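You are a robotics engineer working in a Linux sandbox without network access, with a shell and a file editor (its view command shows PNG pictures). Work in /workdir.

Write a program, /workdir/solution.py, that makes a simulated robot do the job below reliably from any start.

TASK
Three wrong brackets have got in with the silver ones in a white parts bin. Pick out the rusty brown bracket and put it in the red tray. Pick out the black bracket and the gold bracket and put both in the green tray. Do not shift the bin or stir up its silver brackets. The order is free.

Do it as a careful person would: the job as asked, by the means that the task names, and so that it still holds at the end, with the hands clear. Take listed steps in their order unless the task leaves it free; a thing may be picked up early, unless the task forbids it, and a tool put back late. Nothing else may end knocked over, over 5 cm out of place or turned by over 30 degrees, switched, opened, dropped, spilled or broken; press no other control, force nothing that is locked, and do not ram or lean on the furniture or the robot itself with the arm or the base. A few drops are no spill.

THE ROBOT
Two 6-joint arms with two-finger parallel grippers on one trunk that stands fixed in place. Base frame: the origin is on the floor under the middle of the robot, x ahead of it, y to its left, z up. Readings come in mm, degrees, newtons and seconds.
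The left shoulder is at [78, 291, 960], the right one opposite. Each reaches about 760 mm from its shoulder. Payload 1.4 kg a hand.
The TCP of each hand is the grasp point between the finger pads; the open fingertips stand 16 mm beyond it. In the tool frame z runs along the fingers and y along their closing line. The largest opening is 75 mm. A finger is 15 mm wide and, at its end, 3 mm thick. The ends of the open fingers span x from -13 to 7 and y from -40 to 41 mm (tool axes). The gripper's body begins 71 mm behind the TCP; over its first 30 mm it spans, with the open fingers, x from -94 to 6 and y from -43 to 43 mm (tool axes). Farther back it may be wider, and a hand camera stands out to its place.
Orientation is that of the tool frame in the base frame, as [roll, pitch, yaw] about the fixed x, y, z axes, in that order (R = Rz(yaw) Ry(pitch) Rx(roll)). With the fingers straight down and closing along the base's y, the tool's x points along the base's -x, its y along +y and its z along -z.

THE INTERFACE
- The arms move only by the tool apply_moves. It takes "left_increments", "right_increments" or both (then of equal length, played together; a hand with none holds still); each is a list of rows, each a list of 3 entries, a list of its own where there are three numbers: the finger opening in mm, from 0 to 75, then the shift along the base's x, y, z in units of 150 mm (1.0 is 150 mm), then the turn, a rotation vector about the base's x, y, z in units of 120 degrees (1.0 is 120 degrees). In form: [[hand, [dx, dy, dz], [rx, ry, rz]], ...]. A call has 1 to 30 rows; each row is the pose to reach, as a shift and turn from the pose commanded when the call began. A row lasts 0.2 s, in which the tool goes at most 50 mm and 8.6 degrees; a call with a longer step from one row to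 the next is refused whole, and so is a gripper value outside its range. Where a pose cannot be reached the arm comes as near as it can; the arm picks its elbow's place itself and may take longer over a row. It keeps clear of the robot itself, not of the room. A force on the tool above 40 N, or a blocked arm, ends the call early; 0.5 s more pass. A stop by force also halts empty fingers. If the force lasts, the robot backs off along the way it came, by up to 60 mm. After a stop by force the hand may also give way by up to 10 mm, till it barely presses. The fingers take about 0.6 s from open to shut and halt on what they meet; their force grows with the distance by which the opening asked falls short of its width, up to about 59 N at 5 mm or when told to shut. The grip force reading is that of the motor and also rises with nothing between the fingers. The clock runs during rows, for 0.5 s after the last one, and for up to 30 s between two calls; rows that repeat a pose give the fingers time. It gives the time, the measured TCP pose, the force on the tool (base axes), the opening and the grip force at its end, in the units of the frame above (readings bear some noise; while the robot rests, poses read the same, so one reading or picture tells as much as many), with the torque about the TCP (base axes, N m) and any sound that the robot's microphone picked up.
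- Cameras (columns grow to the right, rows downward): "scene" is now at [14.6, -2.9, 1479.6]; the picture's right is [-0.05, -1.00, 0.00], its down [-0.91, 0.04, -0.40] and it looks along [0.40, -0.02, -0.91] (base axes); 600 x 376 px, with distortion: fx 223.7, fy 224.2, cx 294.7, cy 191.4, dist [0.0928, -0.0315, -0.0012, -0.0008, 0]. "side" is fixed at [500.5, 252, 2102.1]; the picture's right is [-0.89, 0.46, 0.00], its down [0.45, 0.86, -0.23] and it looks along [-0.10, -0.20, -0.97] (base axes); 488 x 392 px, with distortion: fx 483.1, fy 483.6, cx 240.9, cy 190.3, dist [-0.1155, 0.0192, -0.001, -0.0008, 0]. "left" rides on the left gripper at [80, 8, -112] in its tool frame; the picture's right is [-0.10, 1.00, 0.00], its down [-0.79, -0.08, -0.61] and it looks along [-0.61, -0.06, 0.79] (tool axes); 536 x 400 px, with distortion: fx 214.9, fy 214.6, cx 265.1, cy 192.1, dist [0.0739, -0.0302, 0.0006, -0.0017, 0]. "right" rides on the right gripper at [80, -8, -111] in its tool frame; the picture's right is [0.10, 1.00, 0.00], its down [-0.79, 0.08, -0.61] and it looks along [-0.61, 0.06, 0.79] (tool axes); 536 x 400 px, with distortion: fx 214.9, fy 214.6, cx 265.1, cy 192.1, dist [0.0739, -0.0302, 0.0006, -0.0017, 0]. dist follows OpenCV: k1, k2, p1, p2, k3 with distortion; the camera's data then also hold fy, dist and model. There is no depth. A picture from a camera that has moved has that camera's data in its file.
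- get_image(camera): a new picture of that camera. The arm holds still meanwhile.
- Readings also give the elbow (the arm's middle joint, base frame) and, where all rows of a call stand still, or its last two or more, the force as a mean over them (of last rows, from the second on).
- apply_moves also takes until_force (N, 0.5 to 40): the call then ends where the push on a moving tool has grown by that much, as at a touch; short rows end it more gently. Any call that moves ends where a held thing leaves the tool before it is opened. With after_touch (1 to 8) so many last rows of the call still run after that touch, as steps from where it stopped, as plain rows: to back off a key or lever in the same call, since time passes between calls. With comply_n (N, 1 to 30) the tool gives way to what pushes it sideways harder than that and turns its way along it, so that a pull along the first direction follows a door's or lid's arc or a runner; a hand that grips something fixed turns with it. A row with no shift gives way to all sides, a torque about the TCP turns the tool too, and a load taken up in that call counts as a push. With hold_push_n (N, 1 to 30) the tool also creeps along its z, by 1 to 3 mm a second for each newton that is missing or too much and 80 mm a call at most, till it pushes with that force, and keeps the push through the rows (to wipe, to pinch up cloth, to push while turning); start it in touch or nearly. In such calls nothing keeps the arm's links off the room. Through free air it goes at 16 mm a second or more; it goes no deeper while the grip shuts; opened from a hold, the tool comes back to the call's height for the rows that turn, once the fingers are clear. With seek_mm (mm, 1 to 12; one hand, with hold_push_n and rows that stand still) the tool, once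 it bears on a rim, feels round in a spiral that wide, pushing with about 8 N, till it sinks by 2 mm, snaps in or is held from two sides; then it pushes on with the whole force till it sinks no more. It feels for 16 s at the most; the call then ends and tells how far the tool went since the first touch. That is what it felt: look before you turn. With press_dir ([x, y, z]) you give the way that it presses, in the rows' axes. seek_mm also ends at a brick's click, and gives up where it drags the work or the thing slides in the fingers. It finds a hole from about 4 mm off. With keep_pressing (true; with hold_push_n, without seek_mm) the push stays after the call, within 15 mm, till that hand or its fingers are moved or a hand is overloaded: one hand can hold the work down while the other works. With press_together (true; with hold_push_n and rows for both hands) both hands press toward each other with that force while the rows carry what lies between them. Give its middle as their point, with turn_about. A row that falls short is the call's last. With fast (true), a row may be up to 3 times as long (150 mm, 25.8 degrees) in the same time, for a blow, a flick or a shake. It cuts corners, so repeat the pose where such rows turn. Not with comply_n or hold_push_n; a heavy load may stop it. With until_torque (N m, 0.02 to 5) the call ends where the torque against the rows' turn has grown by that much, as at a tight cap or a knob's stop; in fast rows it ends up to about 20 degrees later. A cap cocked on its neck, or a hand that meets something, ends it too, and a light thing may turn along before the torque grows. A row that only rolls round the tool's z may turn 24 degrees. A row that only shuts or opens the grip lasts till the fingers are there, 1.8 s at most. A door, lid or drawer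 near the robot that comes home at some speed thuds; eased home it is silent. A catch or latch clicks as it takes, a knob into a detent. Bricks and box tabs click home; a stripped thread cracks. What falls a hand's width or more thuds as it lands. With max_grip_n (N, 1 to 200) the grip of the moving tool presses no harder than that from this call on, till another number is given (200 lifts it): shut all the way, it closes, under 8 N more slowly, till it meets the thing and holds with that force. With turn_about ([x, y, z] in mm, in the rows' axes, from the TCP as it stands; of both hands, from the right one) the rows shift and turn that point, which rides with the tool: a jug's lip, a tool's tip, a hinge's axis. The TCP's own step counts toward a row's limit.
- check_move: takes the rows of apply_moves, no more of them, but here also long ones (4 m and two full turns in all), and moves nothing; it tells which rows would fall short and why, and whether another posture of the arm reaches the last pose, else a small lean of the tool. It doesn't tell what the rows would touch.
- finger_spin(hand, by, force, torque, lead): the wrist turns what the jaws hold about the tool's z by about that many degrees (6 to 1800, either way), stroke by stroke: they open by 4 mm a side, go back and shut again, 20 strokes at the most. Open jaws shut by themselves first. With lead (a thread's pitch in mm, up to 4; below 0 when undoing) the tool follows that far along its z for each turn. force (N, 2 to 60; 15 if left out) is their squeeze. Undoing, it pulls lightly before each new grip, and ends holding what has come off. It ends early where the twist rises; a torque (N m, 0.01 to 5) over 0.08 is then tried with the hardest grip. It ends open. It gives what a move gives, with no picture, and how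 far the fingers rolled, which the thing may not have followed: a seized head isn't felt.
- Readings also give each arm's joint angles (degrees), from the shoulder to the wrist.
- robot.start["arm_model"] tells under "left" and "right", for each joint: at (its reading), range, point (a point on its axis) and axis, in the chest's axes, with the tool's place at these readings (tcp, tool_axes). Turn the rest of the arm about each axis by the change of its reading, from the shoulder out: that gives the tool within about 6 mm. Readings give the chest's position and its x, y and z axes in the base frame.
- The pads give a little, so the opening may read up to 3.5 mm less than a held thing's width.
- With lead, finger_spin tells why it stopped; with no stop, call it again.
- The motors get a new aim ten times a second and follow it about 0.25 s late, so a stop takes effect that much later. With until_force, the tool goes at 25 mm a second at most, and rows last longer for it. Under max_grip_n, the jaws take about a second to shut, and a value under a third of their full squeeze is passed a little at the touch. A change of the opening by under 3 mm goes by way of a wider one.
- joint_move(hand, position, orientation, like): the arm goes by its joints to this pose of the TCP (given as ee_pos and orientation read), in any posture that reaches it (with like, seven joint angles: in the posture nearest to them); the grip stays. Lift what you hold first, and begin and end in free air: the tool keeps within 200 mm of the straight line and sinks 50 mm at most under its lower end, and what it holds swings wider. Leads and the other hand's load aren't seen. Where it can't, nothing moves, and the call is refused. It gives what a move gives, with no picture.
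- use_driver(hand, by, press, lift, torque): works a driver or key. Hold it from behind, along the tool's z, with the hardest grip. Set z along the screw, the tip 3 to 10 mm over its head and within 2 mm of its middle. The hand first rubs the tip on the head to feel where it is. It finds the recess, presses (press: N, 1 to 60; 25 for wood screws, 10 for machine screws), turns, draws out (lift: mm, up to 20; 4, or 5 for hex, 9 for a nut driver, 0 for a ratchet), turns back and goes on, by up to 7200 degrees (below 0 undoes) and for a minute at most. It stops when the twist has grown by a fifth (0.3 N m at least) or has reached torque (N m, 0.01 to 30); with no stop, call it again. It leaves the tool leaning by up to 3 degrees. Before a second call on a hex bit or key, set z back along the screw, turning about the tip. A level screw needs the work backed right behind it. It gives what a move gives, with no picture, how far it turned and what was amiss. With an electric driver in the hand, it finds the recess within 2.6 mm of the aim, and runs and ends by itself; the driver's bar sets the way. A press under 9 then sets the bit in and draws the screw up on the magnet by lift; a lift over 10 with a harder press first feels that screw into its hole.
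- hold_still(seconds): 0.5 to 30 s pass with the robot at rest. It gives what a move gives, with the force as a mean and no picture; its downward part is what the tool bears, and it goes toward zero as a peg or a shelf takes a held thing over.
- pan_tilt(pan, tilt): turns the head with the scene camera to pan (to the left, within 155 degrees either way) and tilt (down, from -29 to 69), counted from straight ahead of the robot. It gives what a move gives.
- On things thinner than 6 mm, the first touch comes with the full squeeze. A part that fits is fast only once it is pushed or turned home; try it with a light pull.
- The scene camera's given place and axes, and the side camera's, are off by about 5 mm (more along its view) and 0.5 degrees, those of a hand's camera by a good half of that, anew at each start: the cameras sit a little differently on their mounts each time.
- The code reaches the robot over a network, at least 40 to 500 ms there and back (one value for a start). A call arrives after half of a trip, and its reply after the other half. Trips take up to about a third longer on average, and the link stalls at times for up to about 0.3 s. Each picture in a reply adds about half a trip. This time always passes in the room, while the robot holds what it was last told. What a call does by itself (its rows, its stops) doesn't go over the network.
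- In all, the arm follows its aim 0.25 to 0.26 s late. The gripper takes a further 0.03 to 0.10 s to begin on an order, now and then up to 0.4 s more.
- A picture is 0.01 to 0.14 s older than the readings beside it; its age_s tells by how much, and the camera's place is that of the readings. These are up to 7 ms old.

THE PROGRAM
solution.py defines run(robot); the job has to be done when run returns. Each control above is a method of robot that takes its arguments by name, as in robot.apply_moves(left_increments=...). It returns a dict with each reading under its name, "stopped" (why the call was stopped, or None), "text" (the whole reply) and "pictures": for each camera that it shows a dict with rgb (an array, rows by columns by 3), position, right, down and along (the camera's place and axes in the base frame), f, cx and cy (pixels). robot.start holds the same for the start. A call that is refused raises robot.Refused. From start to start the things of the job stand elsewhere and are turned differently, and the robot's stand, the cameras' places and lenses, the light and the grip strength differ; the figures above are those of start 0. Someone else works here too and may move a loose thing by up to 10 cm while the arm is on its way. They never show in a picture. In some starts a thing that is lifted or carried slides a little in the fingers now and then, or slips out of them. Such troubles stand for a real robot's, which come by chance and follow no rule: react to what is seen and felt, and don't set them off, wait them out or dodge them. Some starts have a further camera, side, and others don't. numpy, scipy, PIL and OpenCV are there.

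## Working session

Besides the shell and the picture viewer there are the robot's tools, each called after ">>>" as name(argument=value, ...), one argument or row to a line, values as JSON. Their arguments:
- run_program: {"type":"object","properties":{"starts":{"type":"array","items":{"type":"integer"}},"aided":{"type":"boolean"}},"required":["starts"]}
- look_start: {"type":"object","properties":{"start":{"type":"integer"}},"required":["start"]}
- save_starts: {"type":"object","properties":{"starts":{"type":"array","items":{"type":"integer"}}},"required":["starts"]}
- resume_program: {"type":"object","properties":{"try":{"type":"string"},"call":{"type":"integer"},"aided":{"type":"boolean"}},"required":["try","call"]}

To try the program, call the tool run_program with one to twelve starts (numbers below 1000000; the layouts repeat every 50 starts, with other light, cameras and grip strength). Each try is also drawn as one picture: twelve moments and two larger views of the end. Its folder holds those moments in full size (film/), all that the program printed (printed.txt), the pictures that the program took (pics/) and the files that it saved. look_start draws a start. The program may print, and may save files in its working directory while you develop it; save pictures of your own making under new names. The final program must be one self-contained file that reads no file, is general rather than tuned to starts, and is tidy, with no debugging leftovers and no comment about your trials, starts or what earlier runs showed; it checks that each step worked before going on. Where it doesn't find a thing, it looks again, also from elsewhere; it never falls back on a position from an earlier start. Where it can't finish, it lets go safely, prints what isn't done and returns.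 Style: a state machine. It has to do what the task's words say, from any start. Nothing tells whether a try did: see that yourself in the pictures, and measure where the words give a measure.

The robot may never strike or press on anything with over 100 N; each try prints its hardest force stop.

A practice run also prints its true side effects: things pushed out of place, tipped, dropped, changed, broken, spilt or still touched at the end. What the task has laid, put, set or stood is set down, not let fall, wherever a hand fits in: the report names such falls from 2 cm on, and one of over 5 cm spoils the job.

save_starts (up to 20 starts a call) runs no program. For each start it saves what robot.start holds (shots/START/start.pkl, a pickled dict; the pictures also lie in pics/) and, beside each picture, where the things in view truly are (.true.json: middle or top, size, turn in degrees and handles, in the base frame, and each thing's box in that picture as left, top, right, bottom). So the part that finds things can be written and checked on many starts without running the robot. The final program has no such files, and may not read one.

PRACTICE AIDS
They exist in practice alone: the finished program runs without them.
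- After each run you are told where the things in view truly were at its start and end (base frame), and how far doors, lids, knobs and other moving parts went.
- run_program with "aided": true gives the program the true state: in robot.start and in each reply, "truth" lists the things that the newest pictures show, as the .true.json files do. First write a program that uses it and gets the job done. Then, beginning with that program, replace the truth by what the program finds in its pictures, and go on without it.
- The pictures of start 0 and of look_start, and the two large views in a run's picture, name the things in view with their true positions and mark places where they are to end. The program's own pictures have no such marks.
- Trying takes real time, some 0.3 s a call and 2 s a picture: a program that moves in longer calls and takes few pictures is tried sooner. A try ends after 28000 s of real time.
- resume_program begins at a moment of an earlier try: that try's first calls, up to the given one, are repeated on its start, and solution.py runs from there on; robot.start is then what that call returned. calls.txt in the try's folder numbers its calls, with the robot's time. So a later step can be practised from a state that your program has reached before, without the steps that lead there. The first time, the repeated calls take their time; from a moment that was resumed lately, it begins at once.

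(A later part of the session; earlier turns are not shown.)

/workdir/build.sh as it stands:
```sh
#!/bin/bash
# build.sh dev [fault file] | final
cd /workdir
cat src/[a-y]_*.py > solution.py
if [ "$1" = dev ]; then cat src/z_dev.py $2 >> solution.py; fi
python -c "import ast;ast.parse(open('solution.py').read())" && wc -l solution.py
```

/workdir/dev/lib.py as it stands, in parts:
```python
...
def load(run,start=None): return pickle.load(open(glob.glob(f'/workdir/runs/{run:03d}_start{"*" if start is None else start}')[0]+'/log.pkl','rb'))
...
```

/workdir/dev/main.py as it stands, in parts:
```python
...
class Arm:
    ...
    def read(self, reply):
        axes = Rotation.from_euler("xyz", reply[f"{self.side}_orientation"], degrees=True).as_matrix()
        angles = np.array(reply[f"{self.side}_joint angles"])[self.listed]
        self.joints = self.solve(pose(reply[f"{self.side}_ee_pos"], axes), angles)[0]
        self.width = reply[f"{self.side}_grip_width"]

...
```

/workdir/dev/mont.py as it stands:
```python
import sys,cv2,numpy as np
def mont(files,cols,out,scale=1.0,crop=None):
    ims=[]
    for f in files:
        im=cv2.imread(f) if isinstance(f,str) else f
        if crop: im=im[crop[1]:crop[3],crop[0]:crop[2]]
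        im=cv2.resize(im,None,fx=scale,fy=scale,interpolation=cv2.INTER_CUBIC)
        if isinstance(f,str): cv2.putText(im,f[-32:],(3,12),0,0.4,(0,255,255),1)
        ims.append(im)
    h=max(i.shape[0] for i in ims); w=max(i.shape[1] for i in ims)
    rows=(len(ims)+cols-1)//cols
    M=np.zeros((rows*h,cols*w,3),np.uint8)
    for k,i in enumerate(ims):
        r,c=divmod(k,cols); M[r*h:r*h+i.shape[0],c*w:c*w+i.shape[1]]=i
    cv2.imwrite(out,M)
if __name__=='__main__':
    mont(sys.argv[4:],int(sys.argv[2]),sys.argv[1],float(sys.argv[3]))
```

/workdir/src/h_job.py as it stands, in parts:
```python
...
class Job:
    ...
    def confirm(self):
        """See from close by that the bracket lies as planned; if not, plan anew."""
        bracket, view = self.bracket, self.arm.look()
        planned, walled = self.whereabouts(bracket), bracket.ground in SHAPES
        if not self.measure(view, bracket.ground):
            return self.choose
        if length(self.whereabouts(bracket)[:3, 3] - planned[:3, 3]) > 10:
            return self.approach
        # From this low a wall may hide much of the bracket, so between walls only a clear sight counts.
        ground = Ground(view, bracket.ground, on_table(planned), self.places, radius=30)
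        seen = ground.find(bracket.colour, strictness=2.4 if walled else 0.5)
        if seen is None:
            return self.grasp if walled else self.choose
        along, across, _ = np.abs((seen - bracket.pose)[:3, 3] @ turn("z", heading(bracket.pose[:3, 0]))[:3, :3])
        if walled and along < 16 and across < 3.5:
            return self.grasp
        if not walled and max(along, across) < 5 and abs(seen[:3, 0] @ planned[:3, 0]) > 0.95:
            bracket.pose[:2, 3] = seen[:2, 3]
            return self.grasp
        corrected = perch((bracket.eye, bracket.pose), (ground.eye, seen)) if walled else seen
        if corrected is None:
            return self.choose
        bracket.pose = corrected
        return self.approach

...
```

View /workdir/view/a.png

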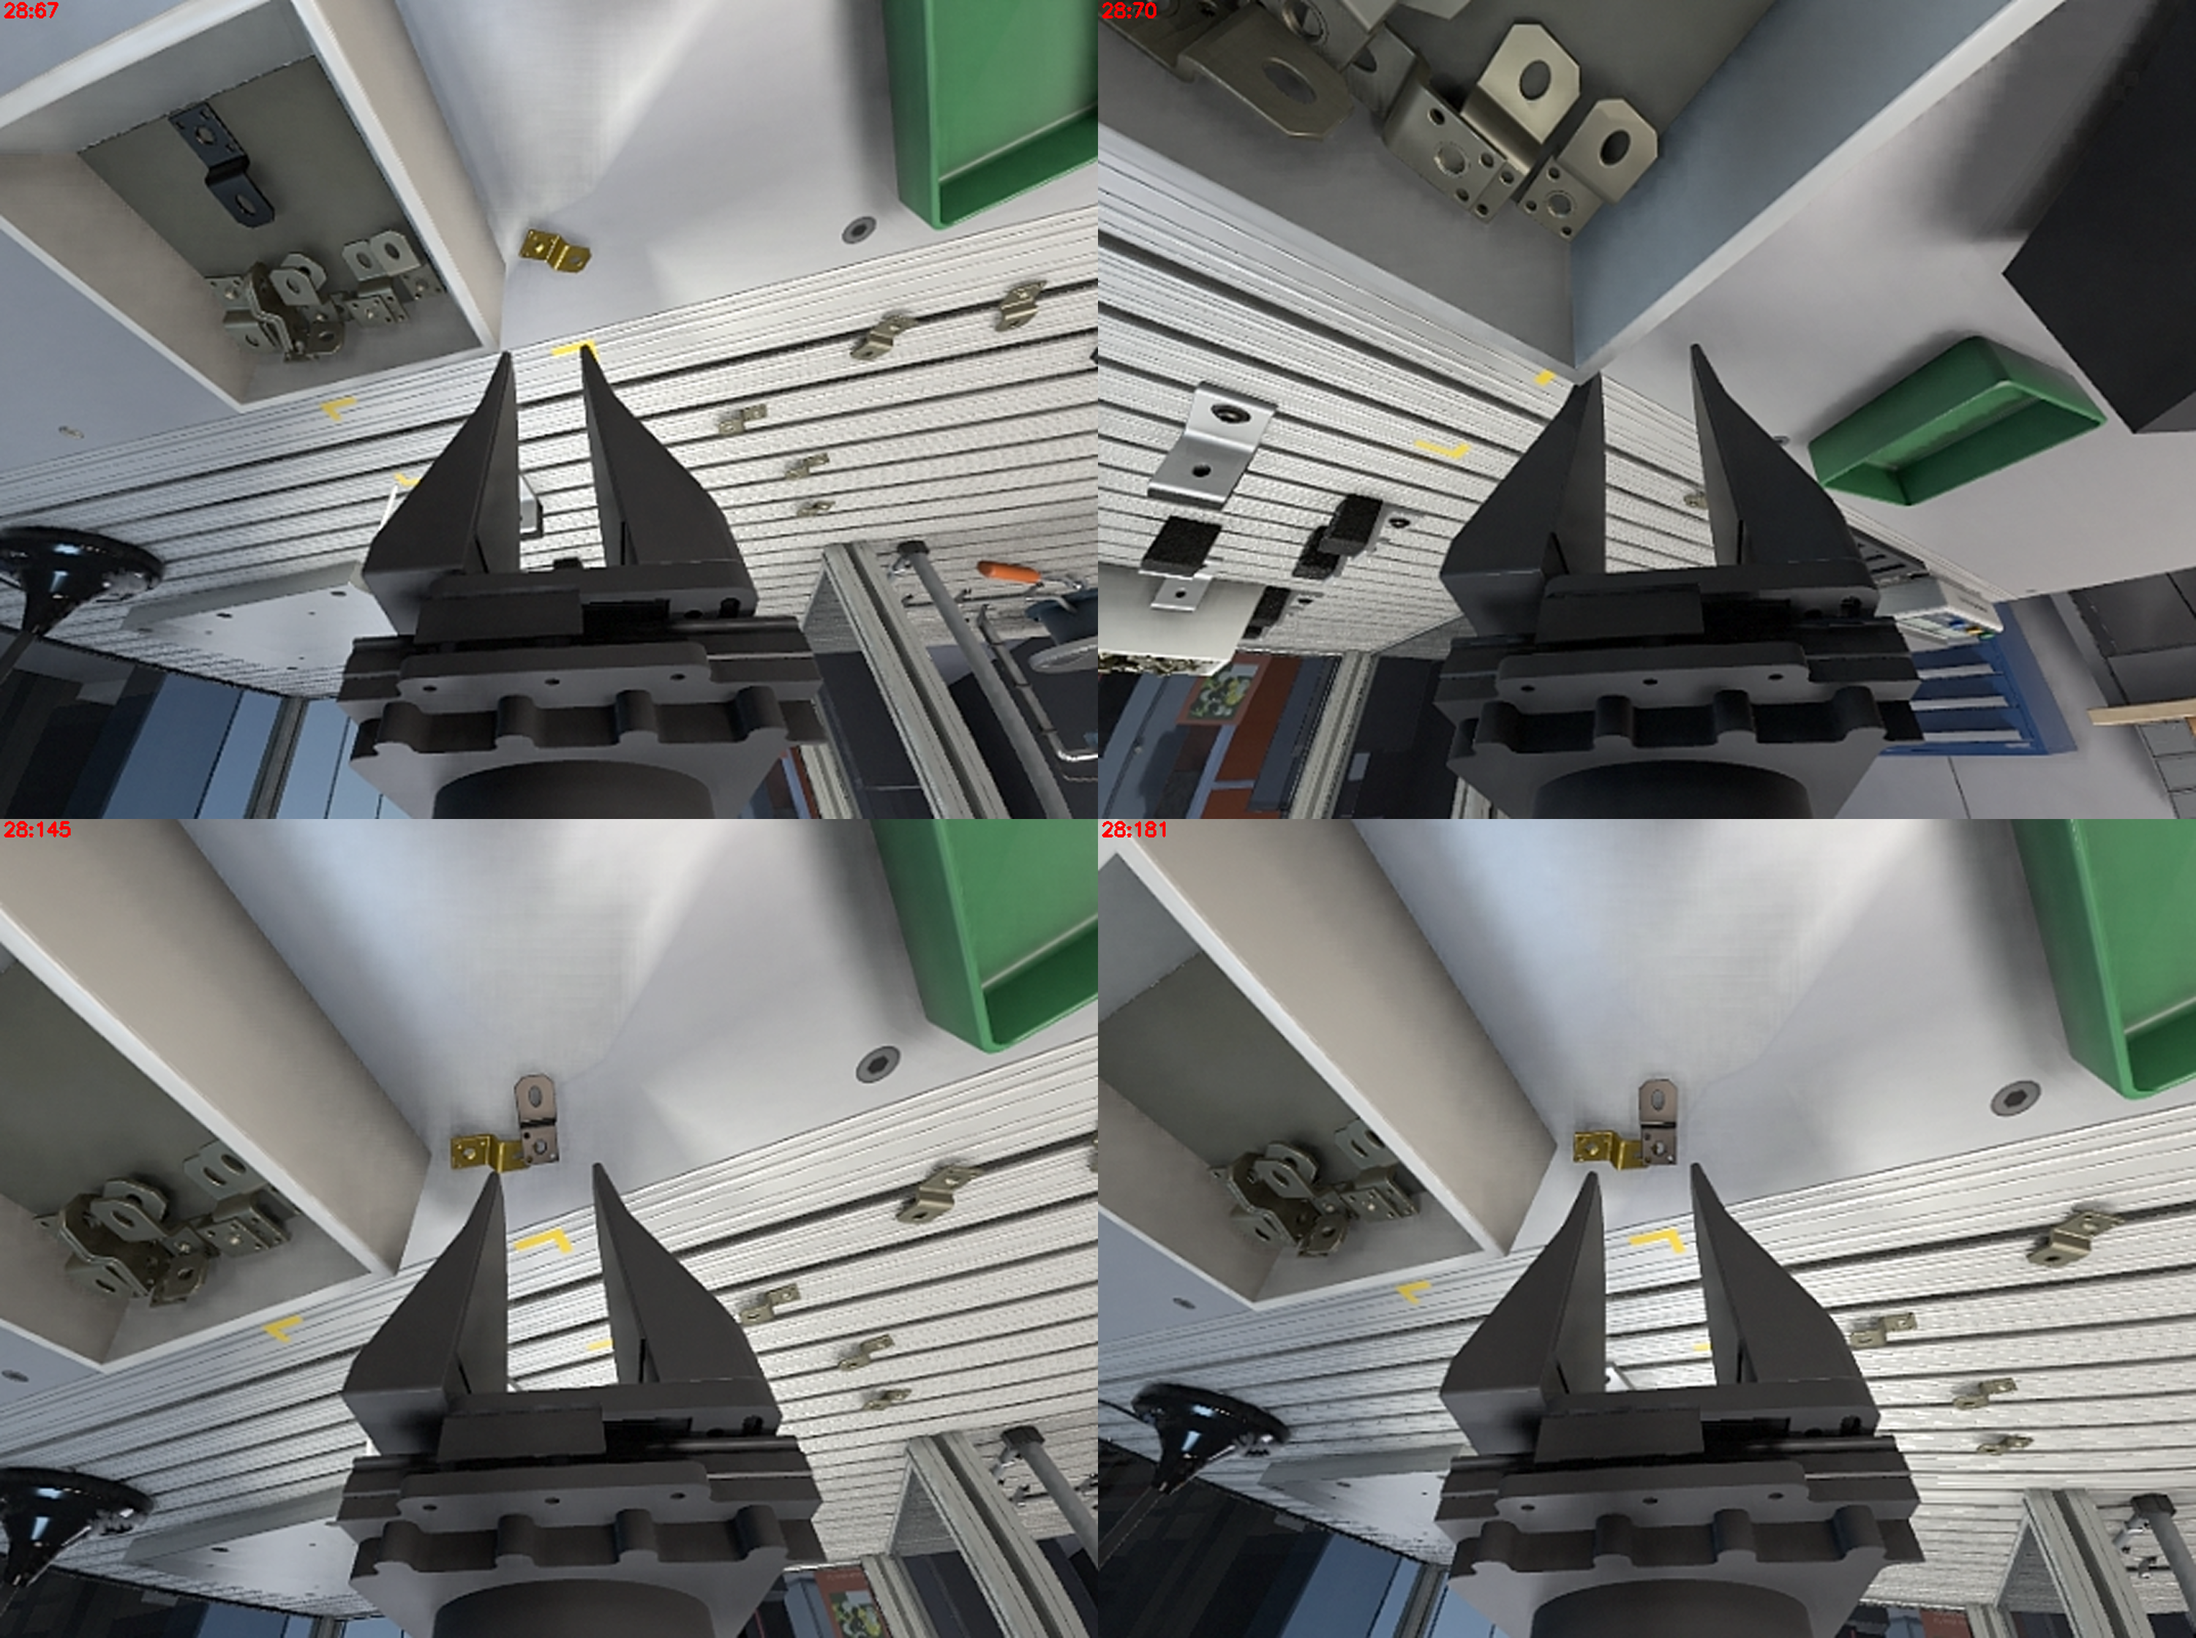

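```bash
cd /workdir && cp -r src src_ok19 && python - <<'EOF'
p='src/h_job.py'
s=open(p).read()
old='''        """See from close by that the bracket lies as planned; if not, plan anew."""
'''
new='''        """See from close by that the bracket lies as planned; if not, plan anew.

        From this low a wall may hide it, or a reflection discolour it; then the sight from above stands.
        """
'''
assert old in s; s=s.replace(old,new)
old='''        # From this low a wall may hide much of the bracket, so between walls only a clear sight counts.
'''
assert old in s; s=s.replace(old,'')
old='''            return self.grasp if walled else self.choose
'''
new='''            return self.grasp
'''
assert old in s; s=s.replace(old,new)
open(p,'w').write(s)
EOF
./build.sh dev dev/fault_slip.py
```

```text
1434 solution.py
```

>>> run_program(
  starts=[28,45,46,47,48,49],
  aided=true,
)

```text
start 28: the program ran to its end; ended at 276 s after 124 calls; force stops 0; side effects: none; picture: runs/022_start28/film.png
truly, at the start (base frame, mm): black bracket middle [287.0, 315.0, 824.0], turned 45.0 degrees; pass tray middle [136.0, 537.0, 794.0], turned -118.0 degrees; yellow zinc bracket middle [306.0, 296.0, 824.0], turned 45.0 degrees; rusty bracket middle [268.0, 334.0, 824.0], turned 45.0 degrees; reject tray middle [409.0, 93.0, 794.0], turned 132.0 degrees; steel bracket middle [334.0, 334.0, 829.0], turned -162.0 degrees; steel bracket middle [322.0, 339.0, 824.0], turned 162.0 degrees; steel bracket middle [336.0, 333.0, 829.0], turned -162.0 degrees; steel bracket middle [327.0, 345.0, 827.0], turned -150.0 degrees; steel bracket middle [295.0, 376.0, 824.0], turned -134.0 degrees; steel bracket middle [309.0, 366.0, 824.0], turned -138.0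 degrees; steel bracket middle [324.0, 361.0, 826.0], turned -48.0 degrees; steel bracket middle [346.0, 350.0, 831.0], turned 130.0 degrees; steel bracket middle [349.0, 322.0, 826.0], turned 32.0 degrees; steel bracket middle [350.0, 325.0, 824.0], turned 34.0 degrees; white parts bin middle [304.0, 332.0, 813.0], turned -45.0 degrees
truly, at the end (base frame, mm): black bracket middle [145.0, 556.0, 788.0], turned -30.0 degrees; pass tray middle [136.0, 537.0, 794.0], turned -118.0 degrees; yellow zinc bracket middle [128.0, 518.0, 788.0], turned 65.0 degrees; rusty bracket middle [410.0, 92.0, 788.0], turned -43.0 degrees; reject tray middle [409.0, 93.0, 794.0], turned 132.0 degrees; steel bracket middle [295.0, 376.0, 824.0], turned -134.0 degrees; steel bracket middle [309.0, 366.0, 824.0], turned -138.0 degrees; steel bracket middle [324.0, 361.0, 826.0], turned -48.0 degrees; steel bracket middle [327.0, 345.0, 827.0], turned -150.0 degrees; steel bracket middle [246.0, 633.0, 784.0], turned 19.0 degrees; steel bracket middle [322.0, 339.0, 824.0], turned 163.0 degrees; steel bracket middle [346.0, 350.0, 831.0], turned 131.0 degrees; steel bracket middle [334.0, 334.0, 829.0], turned -162.0 degrees; steel bracket middle [336.0, 333.0, 829.0], turned -162.0 degrees; white parts bin middle [304.0, 332.0, 813.0], turned -45.0 degrees; steel bracket middle [349.0, 322.0, 826.0], turned 32.0 degrees
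truly, parts that move: lamp button slides from 0 (shut) to 2 (open) mm: -0 at the start, -0 to -0 on the way, -0 at the end; right cupboard left door turns from 0 (shut) to 100 (open) degrees: 0 at the start, 0 to 0 on the way, 0 at the end
125 calls; {'survey': 1, 'approach': 6, 'grasp': 6, 'deliver': 6, 'recover': 3}

start 45: the program ran to its end; ended at 325 s after 146 calls; force stops 0; side effects: none; picture: runs/022_start45/film.png
truly, at the start (base frame, mm): black bracket middle [476.0, 20.0, 824.0], turned 0.0 degrees; pass tray middle [549.0, 215.0, 794.0], turned 148.0 degrees; yellow zinc bracket middle [476.0, -7.0, 824.0], turned 0.0 degrees; rusty bracket middle [476.0, 47.0, 824.0], turned 0.0 degrees; reject tray middle [423.0, -138.0, 794.0], turned -75.0 degrees; steel bracket middle [524.0, 57.0, 824.0], turned -179.0 degrees; steel bracket middle [524.0, -19.0, 826.0], turned -13.0 degrees; white parts bin middle [500.0, 20.0, 813.0], turned -90.0 degrees; steel bracket middle [528.0, 41.0, 824.0], turned 177.0 degrees; steel bracket middle [523.0, -2.0, 829.0], turned 153.0 degrees; steel bracket middle [522.0, 1.0, 829.0], turned 153.0 degrees; steel bracket middle [517.0, 12.0, 824.0], turned 117.0 degrees; steel bracket middle [525.0, 12.0, 827.0], turned 165.0 degrees; steel bracket middle [535.0, 26.0, 826.0], turned -93.0 degrees; steel bracket middle [542.0, 3.0, 831.0], turned 85.0 degrees; steel bracket middle [671.0, 273.0, 784.0], turned -26.0 degrees
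truly, at the end (base frame, mm): black bracket middle [532.0, 229.0, 789.0], turned 64.0 degrees; pass tray middle [549.0, 215.0, 794.0], turned 148.0 degrees; yellow zinc bracket middle [567.0, 206.0, 788.0], turned -161.0 degrees; rusty bracket middle [421.0, -139.0, 788.0], turned 22.0 degrees; reject tray middle [423.0, -138.0, 794.0], turned -75.0 degrees; steel bracket middle [523.0, 55.0, 825.0], turned -179.0 degrees; steel bracket middle [528.0, 40.0, 824.0], turned 177.0 degrees
147 calls; {'survey': 1, 'approach': 6, 'grasp': 6, 'deliver': 6, 'recover': 3}

start 46: the program ran to its end; ended at 276 s after 128 calls; force stops 0; side effects: none; picture: runs/022_start46/film.png
truly, at the start (base frame, mm): black bracket middle [476.0, 20.0, 824.0], turned 0.0 degrees; pass tray middle [429.0, 175.0, 794.0], turned 75.0 degrees; yellow zinc bracket middle [476.0, -7.0, 824.0], turned 0.0 degrees; rusty bracket middle [476.0, 47.0, 824.0], turned 0.0 degrees; reject tray middle [458.0, -153.0, 794.0], turned 56.0 degrees; steel bracket middle [524.0, -19.0, 826.0], turned -13.0 degrees; steel bracket middle [523.0, -2.0, 829.0], turned 153.0 degrees; steel bracket middle [522.0, 1.0, 829.0], turned 153.0 degrees; steel bracket middle [517.0, 12.0, 824.0], turned 117.0 degrees; white parts bin middle [500.0, 20.0, 813.0], turned -90.0 degrees; steel bracket middle [525.0, 12.0, 827.0], turned 165.0 degrees; steel bracket middle [524.0, 57.0, 824.0], turned -179.0 degrees; steel bracket middle [542.0, 3.0, 831.0], turned 85.0 degrees; steel bracket middle [528.0, 41.0, 824.0], turned 177.0 degrees; steel bracket middle [535.0, 26.0, 826.0], turned -93.0 degrees
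truly, at the end (base frame, mm): black bracket middle [437.0, 195.0, 788.0], turned -12.0 degrees; pass tray middle [429.0, 175.0, 794.0], turned 75.0 degrees; yellow zinc bracket middle [423.0, 156.0, 788.0], turned -13.0 degrees; rusty bracket middle [458.0, -148.0, 789.0], turned -127.0 degrees; reject tray middle [458.0, -153.0, 794.0], turned 56.0 degrees; steel bracket middle [524.0, 57.0, 824.0], turned -179.0 degrees
129 calls; {'survey': 1, 'approach': 7, 'grasp': 6, 'deliver': 6, 'recover': 3}

start 47: the program ran to its end; ended at 315 s after 131 calls; force stops 0; side effects: none; picture: runs/022_start47/film.png
truly, at the start (base frame, mm): black bracket middle [426.0, 20.0, 824.0], turned 0.0 degrees; pass tray middle [401.0, 228.0, 794.0], turned -28.0 degrees; yellow zinc bracket middle [426.0, -7.0, 824.0], turned 0.0 degrees; rusty bracket middle [426.0, 47.0, 824.0], turned 0.0 degrees; reject tray middle [392.0, -120.0, 794.0], turned 149.0 degrees; steel bracket middle [474.0, -19.0, 826.0], turned -13.0 degrees; steel bracket middle [473.0, -2.0, 829.0], turned 153.0 degrees; steel bracket middle [472.0, 1.0, 829.0], turned 153.0 degrees; steel bracket middle [474.0, 57.0, 824.0], turned -179.0 degrees; steel bracket middle [477.0, -18.0, 824.0], turned -11.0 degrees; steel bracket middle [467.0, 12.0, 824.0], turned 117.0 degrees; white parts bin middle [450.0, 20.0, 813.0], turned -90.0 degrees; steel bracket middle [475.0, 12.0, 827.0], turned 165.0 degrees; steel bracket middle [478.0, 41.0, 824.0], turned 177.0 degrees; steel bracket middle [492.0, 3.0, 831.0], turned 85.0 degrees; steel bracket middle [485.0, 26.0, 826.0], turned -93.0 degrees
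truly, at the end (base frame, mm): black bracket middle [490.0, 236.0, 788.0], turned 54.0 degrees; pass tray middle [470.0, 244.0, 794.0], turned -25.0 degrees; yellow zinc bracket middle [456.0, 251.0, 789.0], turned -19.0 degrees; rusty bracket middle [390.0, -120.0, 788.0], turned 31.0 degrees; reject tray middle [392.0, -120.0, 794.0], turned 149.0 degrees; steel bracket middle [474.0, 57.0, 824.0], turned -179.0 degrees; steel bracket middle [474.0, -19.0, 826.0], turned -13.0 degrees; steel bracket middle [621.0, 340.0, 783.0], turned 8.0 degrees; steel bracket middle [478.0, 41.0, 824.0], turned 177.0 degrees; steel bracket middle [473.0, -2.0, 829.0], turned 153.0 degrees; steel bracket middle [621.0, 274.0, 784.0], turned -26.0 degrees; steel bracket middle [472.0, 1.0, 829.0], turned 153.0 degrees; steel bracket middle [467.0, 12.0, 824.0], turned 118.0 degrees; white parts bin middle [450.0, 20.0, 813.0], turned -90.0 degrees; steel bracket middle [492.0, 3.0, 831.0], turned 86.0 degrees; steel bracket middle [485.0, 26.0, 826.0], turned -93.0 degrees
truly, parts that move: lamp button slides from 0 (shut) to 2 (open) mm: -0 at the start, -0 to -0 on the way, -0 at the end
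132 calls; {'survey': 1, 'approach': 7, 'grasp': 6, 'deliver': 6, 'recover': 3}

start 48: the program ran to its end; ended at 342 s after 138 calls; force stops 0; side effects: none; picture: runs/022_start48/film.png
truly, at the start (base frame, mm): black bracket middle [426.0, 20.0, 824.0], turned 0.0 degrees; pass tray middle [500.0, 247.0, 794.0], turned -140.0 degrees; yellow zinc bracket middle [426.0, -7.0, 824.0], turned 0.0 degrees; rusty bracket middle [426.0, 47.0, 824.0], turned 0.0 degrees; reject tray middle [451.0, -205.0, 794.0], turned -151.0 degrees; steel bracket middle [474.0, 57.0, 824.0], turned -179.0 degrees; steel bracket middle [478.0, 41.0, 824.0], turned 177.0 degrees; white parts bin middle [450.0, 20.0, 813.0], turned -90.0 degrees; steel bracket middle [467.0, 12.0, 824.0], turned 117.0 degrees; steel bracket middle [475.0, 12.0, 827.0], turned 165.0 degrees; steel bracket middle [485.0, 26.0, 826.0], turned -93.0 degrees; steel bracket middle [474.0, -19.0, 826.0], turned -13.0 degrees; steel bracket middle [472.0, 1.0, 829.0], turned 153.0 degrees; steel bracket middle [473.0, -2.0, 829.0], turned 153.0 degrees; steel bracket middle [492.0, 3.0, 831.0], turned 85.0 degrees; steel bracket middle [621.0, 274.0, 784.0], turned -26.0 degrees
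truly, at the end (base frame, mm): black bracket middle [487.0, 233.0, 788.0], turned -54.0 degrees; pass tray middle [500.0, 247.0, 794.0], turned -140.0 degrees; yellow zinc bracket middle [519.0, 261.0, 788.0], turned -6.0 degrees; rusty bracket middle [453.0, -204.0, 789.0], turned 28.0 degrees; reject tray middle [451.0, -205.0, 794.0], turned -151.0 degrees; steel bracket middle [474.0, 57.0, 824.0], turned -179.0 degrees; steel bracket middle [621.0, 340.0, 783.0], turned 8.0 degrees; steel bracket middle [478.0, 41.0, 824.0], turned 177.0 degrees; steel bracket middle [621.0, 274.0, 784.0], turned -26.0 degrees; steel bracket middle [474.0, -19.0, 826.0], turned -13.0 degrees; white parts bin middle [450.0, 20.0, 813.0], turned -90.0 degrees; steel bracket middle [485.0, 26.0, 826.0], turned -93.0 degrees; steel bracket middle [473.0, -2.0, 829.0], turned 153.0 degrees; steel bracket middle [472.0, 1.0, 829.0], turned 153.0 degrees; steel bracket middle [467.0, 12.0, 824.0], turned 118.0 degrees; steel bracket middle [475.0, 12.0, 827.0], turned 165.0 degrees
truly, parts that move: lamp button slides from 0 (shut) to 2 (open) mm: -0 at the start, -0 to -0 on the way, -0 at the end
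139 calls; {'survey': 1, 'approach': 7, 'grasp': 6, 'deliver': 6, 'recover': 3}

start 49: the program ran to its end; ended at 309 s after 125 calls; force stops 0; side effects: none; picture: runs/022_start49/film.png
truly, at the start (base frame, mm): black bracket middle [426.0, -30.0, 824.0], turned 0.0 degrees; pass tray middle [357.0, 168.0, 794.0], turned -133.0 degrees; yellow zinc bracket middle [426.0, -57.0, 824.0], turned 0.0 degrees; rusty bracket middle [426.0, -3.0, 824.0], turned 0.0 degrees; reject tray middle [469.0, -257.0, 794.0], turned 0.0 degrees; steel bracket middle [474.0, -69.0, 826.0], turned -13.0 degrees; steel bracket middle [477.0, -68.0, 824.0], turned -11.0 degrees; steel bracket middle [473.0, -52.0, 829.0], turned 153.0 degrees; steel bracket middle [472.0, -49.0, 829.0], turned 153.0 degrees; steel bracket middle [467.0, -38.0, 824.0], turned 117.0 degrees; steel bracket middle [475.0, -38.0, 827.0], turned 165.0 degrees; white parts bin middle [450.0, -30.0, 813.0], turned -90.0 degrees; steel bracket middle [492.0, -47.0, 831.0], turned 85.0 degrees; steel bracket middle [485.0, -24.0, 826.0], turned -93.0 degrees; steel bracket middle [474.0, 7.0, 824.0], turned -179.0 degrees; steel bracket middle [478.0, -9.0, 824.0], turned 177.0 degrees
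truly, at the end (base frame, mm): black bracket middle [345.0, 152.0, 789.0], turned -41.0 degrees; pass tray middle [357.0, 168.0, 794.0], turned -133.0 degrees; yellow zinc bracket middle [373.0, 183.0, 788.0], turned -37.0 degrees; rusty bracket middle [468.0, -255.0, 788.0], turned 3.0 degrees; reject tray middle [469.0, -257.0, 794.0], turned 0.0 degrees; steel bracket middle [474.0, -69.0, 826.0], turned -13.0 degrees; steel bracket middle [477.0, -68.0, 824.0], turned -11.0 degrees; steel bracket middle [473.0, -52.0, 829.0], turned 153.0 degrees; steel bracket middle [472.0, -49.0, 829.0], turned 153.0 degrees; steel bracket middle [467.0, -38.0, 824.0], turned 118.0 degrees; steel bracket middle [621.0, 290.0, 783.0], turned 8.0 degrees; steel bracket middle [492.0, -47.0, 831.0], turned 86.0 degrees; steel bracket middle [475.0, -38.0, 827.0], turned 165.0 degrees; white parts bin middle [450.0, -30.0, 813.0], turned -90.0 degrees; steel bracket middle [474.0, 7.0, 824.0], turned -179.0 degrees; steel bracket middle [621.0, 224.0, 784.0], turned -26.0 degrees
126 calls; {'survey': 1, 'approach': 6, 'grasp': 6, 'deliver': 6, 'recover': 3}
```

```bash
cd /workdir && export OMP_NUM_THREADS=1 OPENBLAS_NUM_THREADS=1; python - <<'EOF'
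import sys; sys.path.insert(0,'dev')
from lib import *
L=load(22,47)
last=None
for i,e in enumerate(L):
    for t in e['r'].get('truth') or []:
        if t['name']=='pass tray':
            c=np.round(t['centre']).tolist()
            if c!=last: print(i,e['call'],e['r'].get('clock'),c,t.get('turn'), e['r'].get('left_ee_pos'), e['r'].get('right_ee_pos')); last=c
            lasti=i
EOF
grep -v " move " runs/022_start47/trace.txt | cut -c1-200 | sed -n 45,125p
```

```text
0 start 0.0 [401.0, 228.0, 794.0] None [329.3, 216.6, 999.9] [263.6, -73.2, 999.6]
64 apply_moves 163.1 [470.0, 244.0, 794.0] None [432.0, 131.9, 833.3] [285.0, -335.4, 1020.0]
[43 t=98.7] choose rusty right w=23.2
[44 t=104.0] scout gold left w=75.1
    46 bin q=0.92 moved [ 1.3 -4.4 -1.5] offset [-0.0  0.1  0.1  1.5 -1.5  0.5] tool [386.2  39.4 975.8]
    48 green q=0.96 moved [  0.5 -10.8  -4.2] offset [ 0.0  0.0  0.1  1.4 -1.4  0.5] tool [404.6 224.3 891.8]
[49 t=121.8] locate gold left w=23.2
    50 bin q=0.84 moved [-0.7  2.7  0.1] offset [ 0.0  0.2  0.2  1.7 -1.4  0.6] tool [411.8  27.1 955.5]
      black in bin: [(767, 0.75, [-22.8, -0.2, -21.5], 0, 1.0), (808, 0.81, [-24.2, -0.2, -21.5], 0, 1.0)]
      gold in bin: [(870, 0.82, [-22.0, -27.2, -21.5], 0, 1.0), (911, 0.88, [-24.2, -27.2, -21.5], 0, 1.0)]
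[51 t=125.8] approach gold left w=23.2
[52 t=131.9] confirm gold left w=23.2
    52 bin q=0.82 moved [ 3.5 -1.0  0.0] offset [ 0.0  0.2  0.2  1.2 -1.1  0.6] tool [413.4 -13.6 873.9]
      gold in bin: [(799, 0.73, [-23.5, -27.2, -21.5], 0, 1.0), (536, 0.59, [-13.0, -27.2, -21.5], 180, 1.0), (763, 0.71, [-25.8, -27.2, -21.5], -2, 1.0)]
[53 t=131.9] grasp gold left w=23.2
    54 bin q=0.84 moved [0.8 2.1 0.2] offset [ 0.0  0.2  0.2  1.3 -1.1  0.6] tool [415.4 -12.9 851.3]
    steer bin 11.0 True [-0.8 -1.3  0.9  0.1 -0.1 -0.1]
    56 bin q=0.82 moved [ 0.0 -0.5  0.2] offset [ 0.0  0.2  0.2  1.2 -1.2  0.6] tool [415.4 -11.7 838.7]
    steer bin 0 True [-0.9  0.5 -0.7 -0.1  0.2 -0.4]
[58 t=139.8] deliver gold left w=13.6
  FAULT drop gold row 8 of 21 
[60 t=146.9] recover gold left w=0.0
[61 t=148.6] choose gold left w=22.9
[61 t=148.6] scout gold left w=22.9
[61 t=148.6] locate gold left w=22.9
      gold in table: [(515, 0.59, [419.7, 127.6, 784.1], 28, 0.9), (473, 0.54, [418.2, 126.9, 784.5], -166, 1.0)]
[63 t=153.2] approach gold left w=22.9
[65 t=163.1] confirm gold left w=31.1
      gold in table: [(539, 0.66, [415.4, 127.9, 784.5], -152, 1.0), (380, 0.43, [411.7, 126.4, 784.5], -154, 1.0)]
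[66 t=163.1] approach gold left w=31.1
[68 t=173.7] confirm gold left w=31.1
      gold in table: [(535, 0.65, [414.9, 127.4, 784.5], -152, 1.0), (412, 0.48, [411.9, 126.6, 784.5], -156, 1.0)]
[69 t=173.7] grasp gold left w=31.1
    steer table 11.0 True [-0.7 -0.1 -1.1  0.1 -0.1 -0.1]
    steer table 0 True [-1.5  0.9 -0.5  0.3  0.5  0.1]
[72 t=180.4] deliver gold left w=13.5
    75 green NOT MEASURED
    steer green 34.0 False [-0.8 -0.3  0.2  0.1  0.1  0.0]
    78 green q=0.85 moved [68.3 11.6  2.4] offset [-0.0 -0.1 -0.0  1.4 -1.2  0.6] tool [412.8 241.6 961.5]
    80 green q=0.94 moved [ 9.7 -0.0  0.1] offset [-0.0 -0.0  0.0  0.9 -1.4  0.8] tool [383.2 237.0 981.2]
    83 green q=0.98 moved [-8.9  3.3  0.3] offset [-0.0  0.1  0.1  0.9 -1.2  0.8] tool [457.0 245.3 838.6]
    85 green q=0.98 moved [-0.3 -0.0 -0.0] offset [-0.0  0.2  0.1  0.9 -1.1  0.9] tool [447.8 248.6 837.3]
    steer green 34.0 True [-0.1  1.1 -1.9  0.1  0.3  0.2]
[86 t=219.1] set_down gold left w=13.5
    88 green q=0.98 moved [ 0.6  0.2 -0.0] offset [-0.0  0.1  0.1  0.9 -0.9  0.9] tool [451.4 247.0 805.3]
[90 t=225.3] locate gold left w=30.7
    92 green q=0.95 moved [1.3 0.2 0.1] offset [-0.0  0.1  0.1  1.1 -1.2  0.9] tool [468.7 232.9 920.7]
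      gold in green: [(699, 0.83, [17.8, -0.2, -19.5], 8, 1.0), (701, 0.82, [17.8, -0.2, -19.5], 8, 1.0)]
[93 t=231.1] choose gold left w=30.7
[93 t=231.1] scout black left w=30.7
[94 t=233.9] locate black left w=22.6
    95 bin q=0.87 moved [-3.9  0.0  0.0] offset [-0.0  0.1  0.1  1.7 -1.3  0.9] tool [413.6  32.9 954.4]
      black in bin: [(671, 0.65, [-22.0, -0.2, -21.5], 0, 1.0), (772, 0.77, [-24.2, -0.2, -21.5], 0, 1.0)]
[96 t=237.4] approach black left w=22.6
[97 t=242.0] confirm black left w=22.6
    97 bin q=0.87 moved [ 2.2 -1.0 -0.0] offset [-0.0  0.2  0.1  1.3 -1.0  0.9] tool [416.3  14.5 873.7]
      black in bin: [(665, 0.6, [-25.0, -0.2, -21.5], 0, 1.0), (555, 0.66, [-16.8, -0.2, -21.5], 178, 1.0)]
[98 t=242.0] grasp black left w=22.6
    99 bin q=0.84 moved [-0.4 -0.8  0.1] offset [-0.0  0.2  0.1  1.3 -1.1  1.0] tool [415.2  12.8 849.7]
    steer bin 11.0 True [-0.5 -0.1 -0.6  0.1  0.1 -0.1]
    101 bin q=0.78 moved [0.7 1.1 0.1] offset [-0.0  0.2  0.1  1.2 -1.2  1.0] tool [415.6  13.9 838.9]
    steer bin 0 True [-0.8  0.0 -0.5 -0.0  0.1 -0.1]
[103 t=250.0] deliver black left w=13.5
  FAULT drop black row 4 of 7 lifting
[104 t=254.7] recover black left w=0.3
[105 t=256.4] choose black left w=22.9
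[106 t=257.8] scout black left w=22.9
[106 t=257.8] locate black left w=22.9
    107 bin q=0.85 moved [-0.9  2.9  0.2] offset [-0.0  0.1  0.1  1.7 -1.1  1.0] tool [412.3  31.6 955.1]
      black in bin: [(663, 0.82, [-19.0, -4.8, -21.5], 172, 1.0), (584, 0.72, [-16.8, -4.8, -21.9], -6, 0.9)]
[108 t=260.8] approach black left w=22.9
[109 t=264.7] confirm black left w=22.9
    109 bin q=0.88 moved [ 0.4 -2.8 -0.3] offset [-0.0  0.2  0.1  1.4 -1.1  1.0] tool [417.8  12.8 872.6]
      black in bin: [(663, 0.6, [-26.5, -4.0, -21.5], 0, 1.0), (656, 0.62, [-26.5, -4.0, -21.5], 0, 1.0)]
[110 t=264.7] grasp black left w=22.9
    111 bin q=0.85 moved [-0.5 -0.7 -0.1] offset [-0.0  0.2  0.1  1.4 -1.2  1.1] tool [417.1  10.4 851.2]
    steer bin 11.0 True [ 0.5  0.8  0.9  0.1 -0.1  0.1]
    113 bin q=0.81 moved [-0.0  0.5 -0.0] offset [-0.0  0.2  0.1  1.5 -1.1  1.0] tool [415.9  10.7 838.8]
    steer bin 0 True [-0.6  0.6 -0.5  0.2  0.1 -0.2]
[115 t=272.7] deliver black left w=13.5
    118 green q=0.89 moved [-0.0  2.9  0.2] offset [-0.0  0.2  0.1  1.0 -0.8  1.1] tool [483.1 225.0 839.3]
    120 green q=0.89 moved [ 0.9 -0.0  0.2] offset [-0.0  0.2  0.1  0.8 -0.8  1.2] tool [481.3 226.6 839.6]
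    steer green 34.0 True [-0.4 -0.8 -0.6  0.0 -0.2  0.0]
```

```bash
cd /workdir && cp -r src src_ok22 && ./build.sh dev
```

```text
1413 solution.py
```

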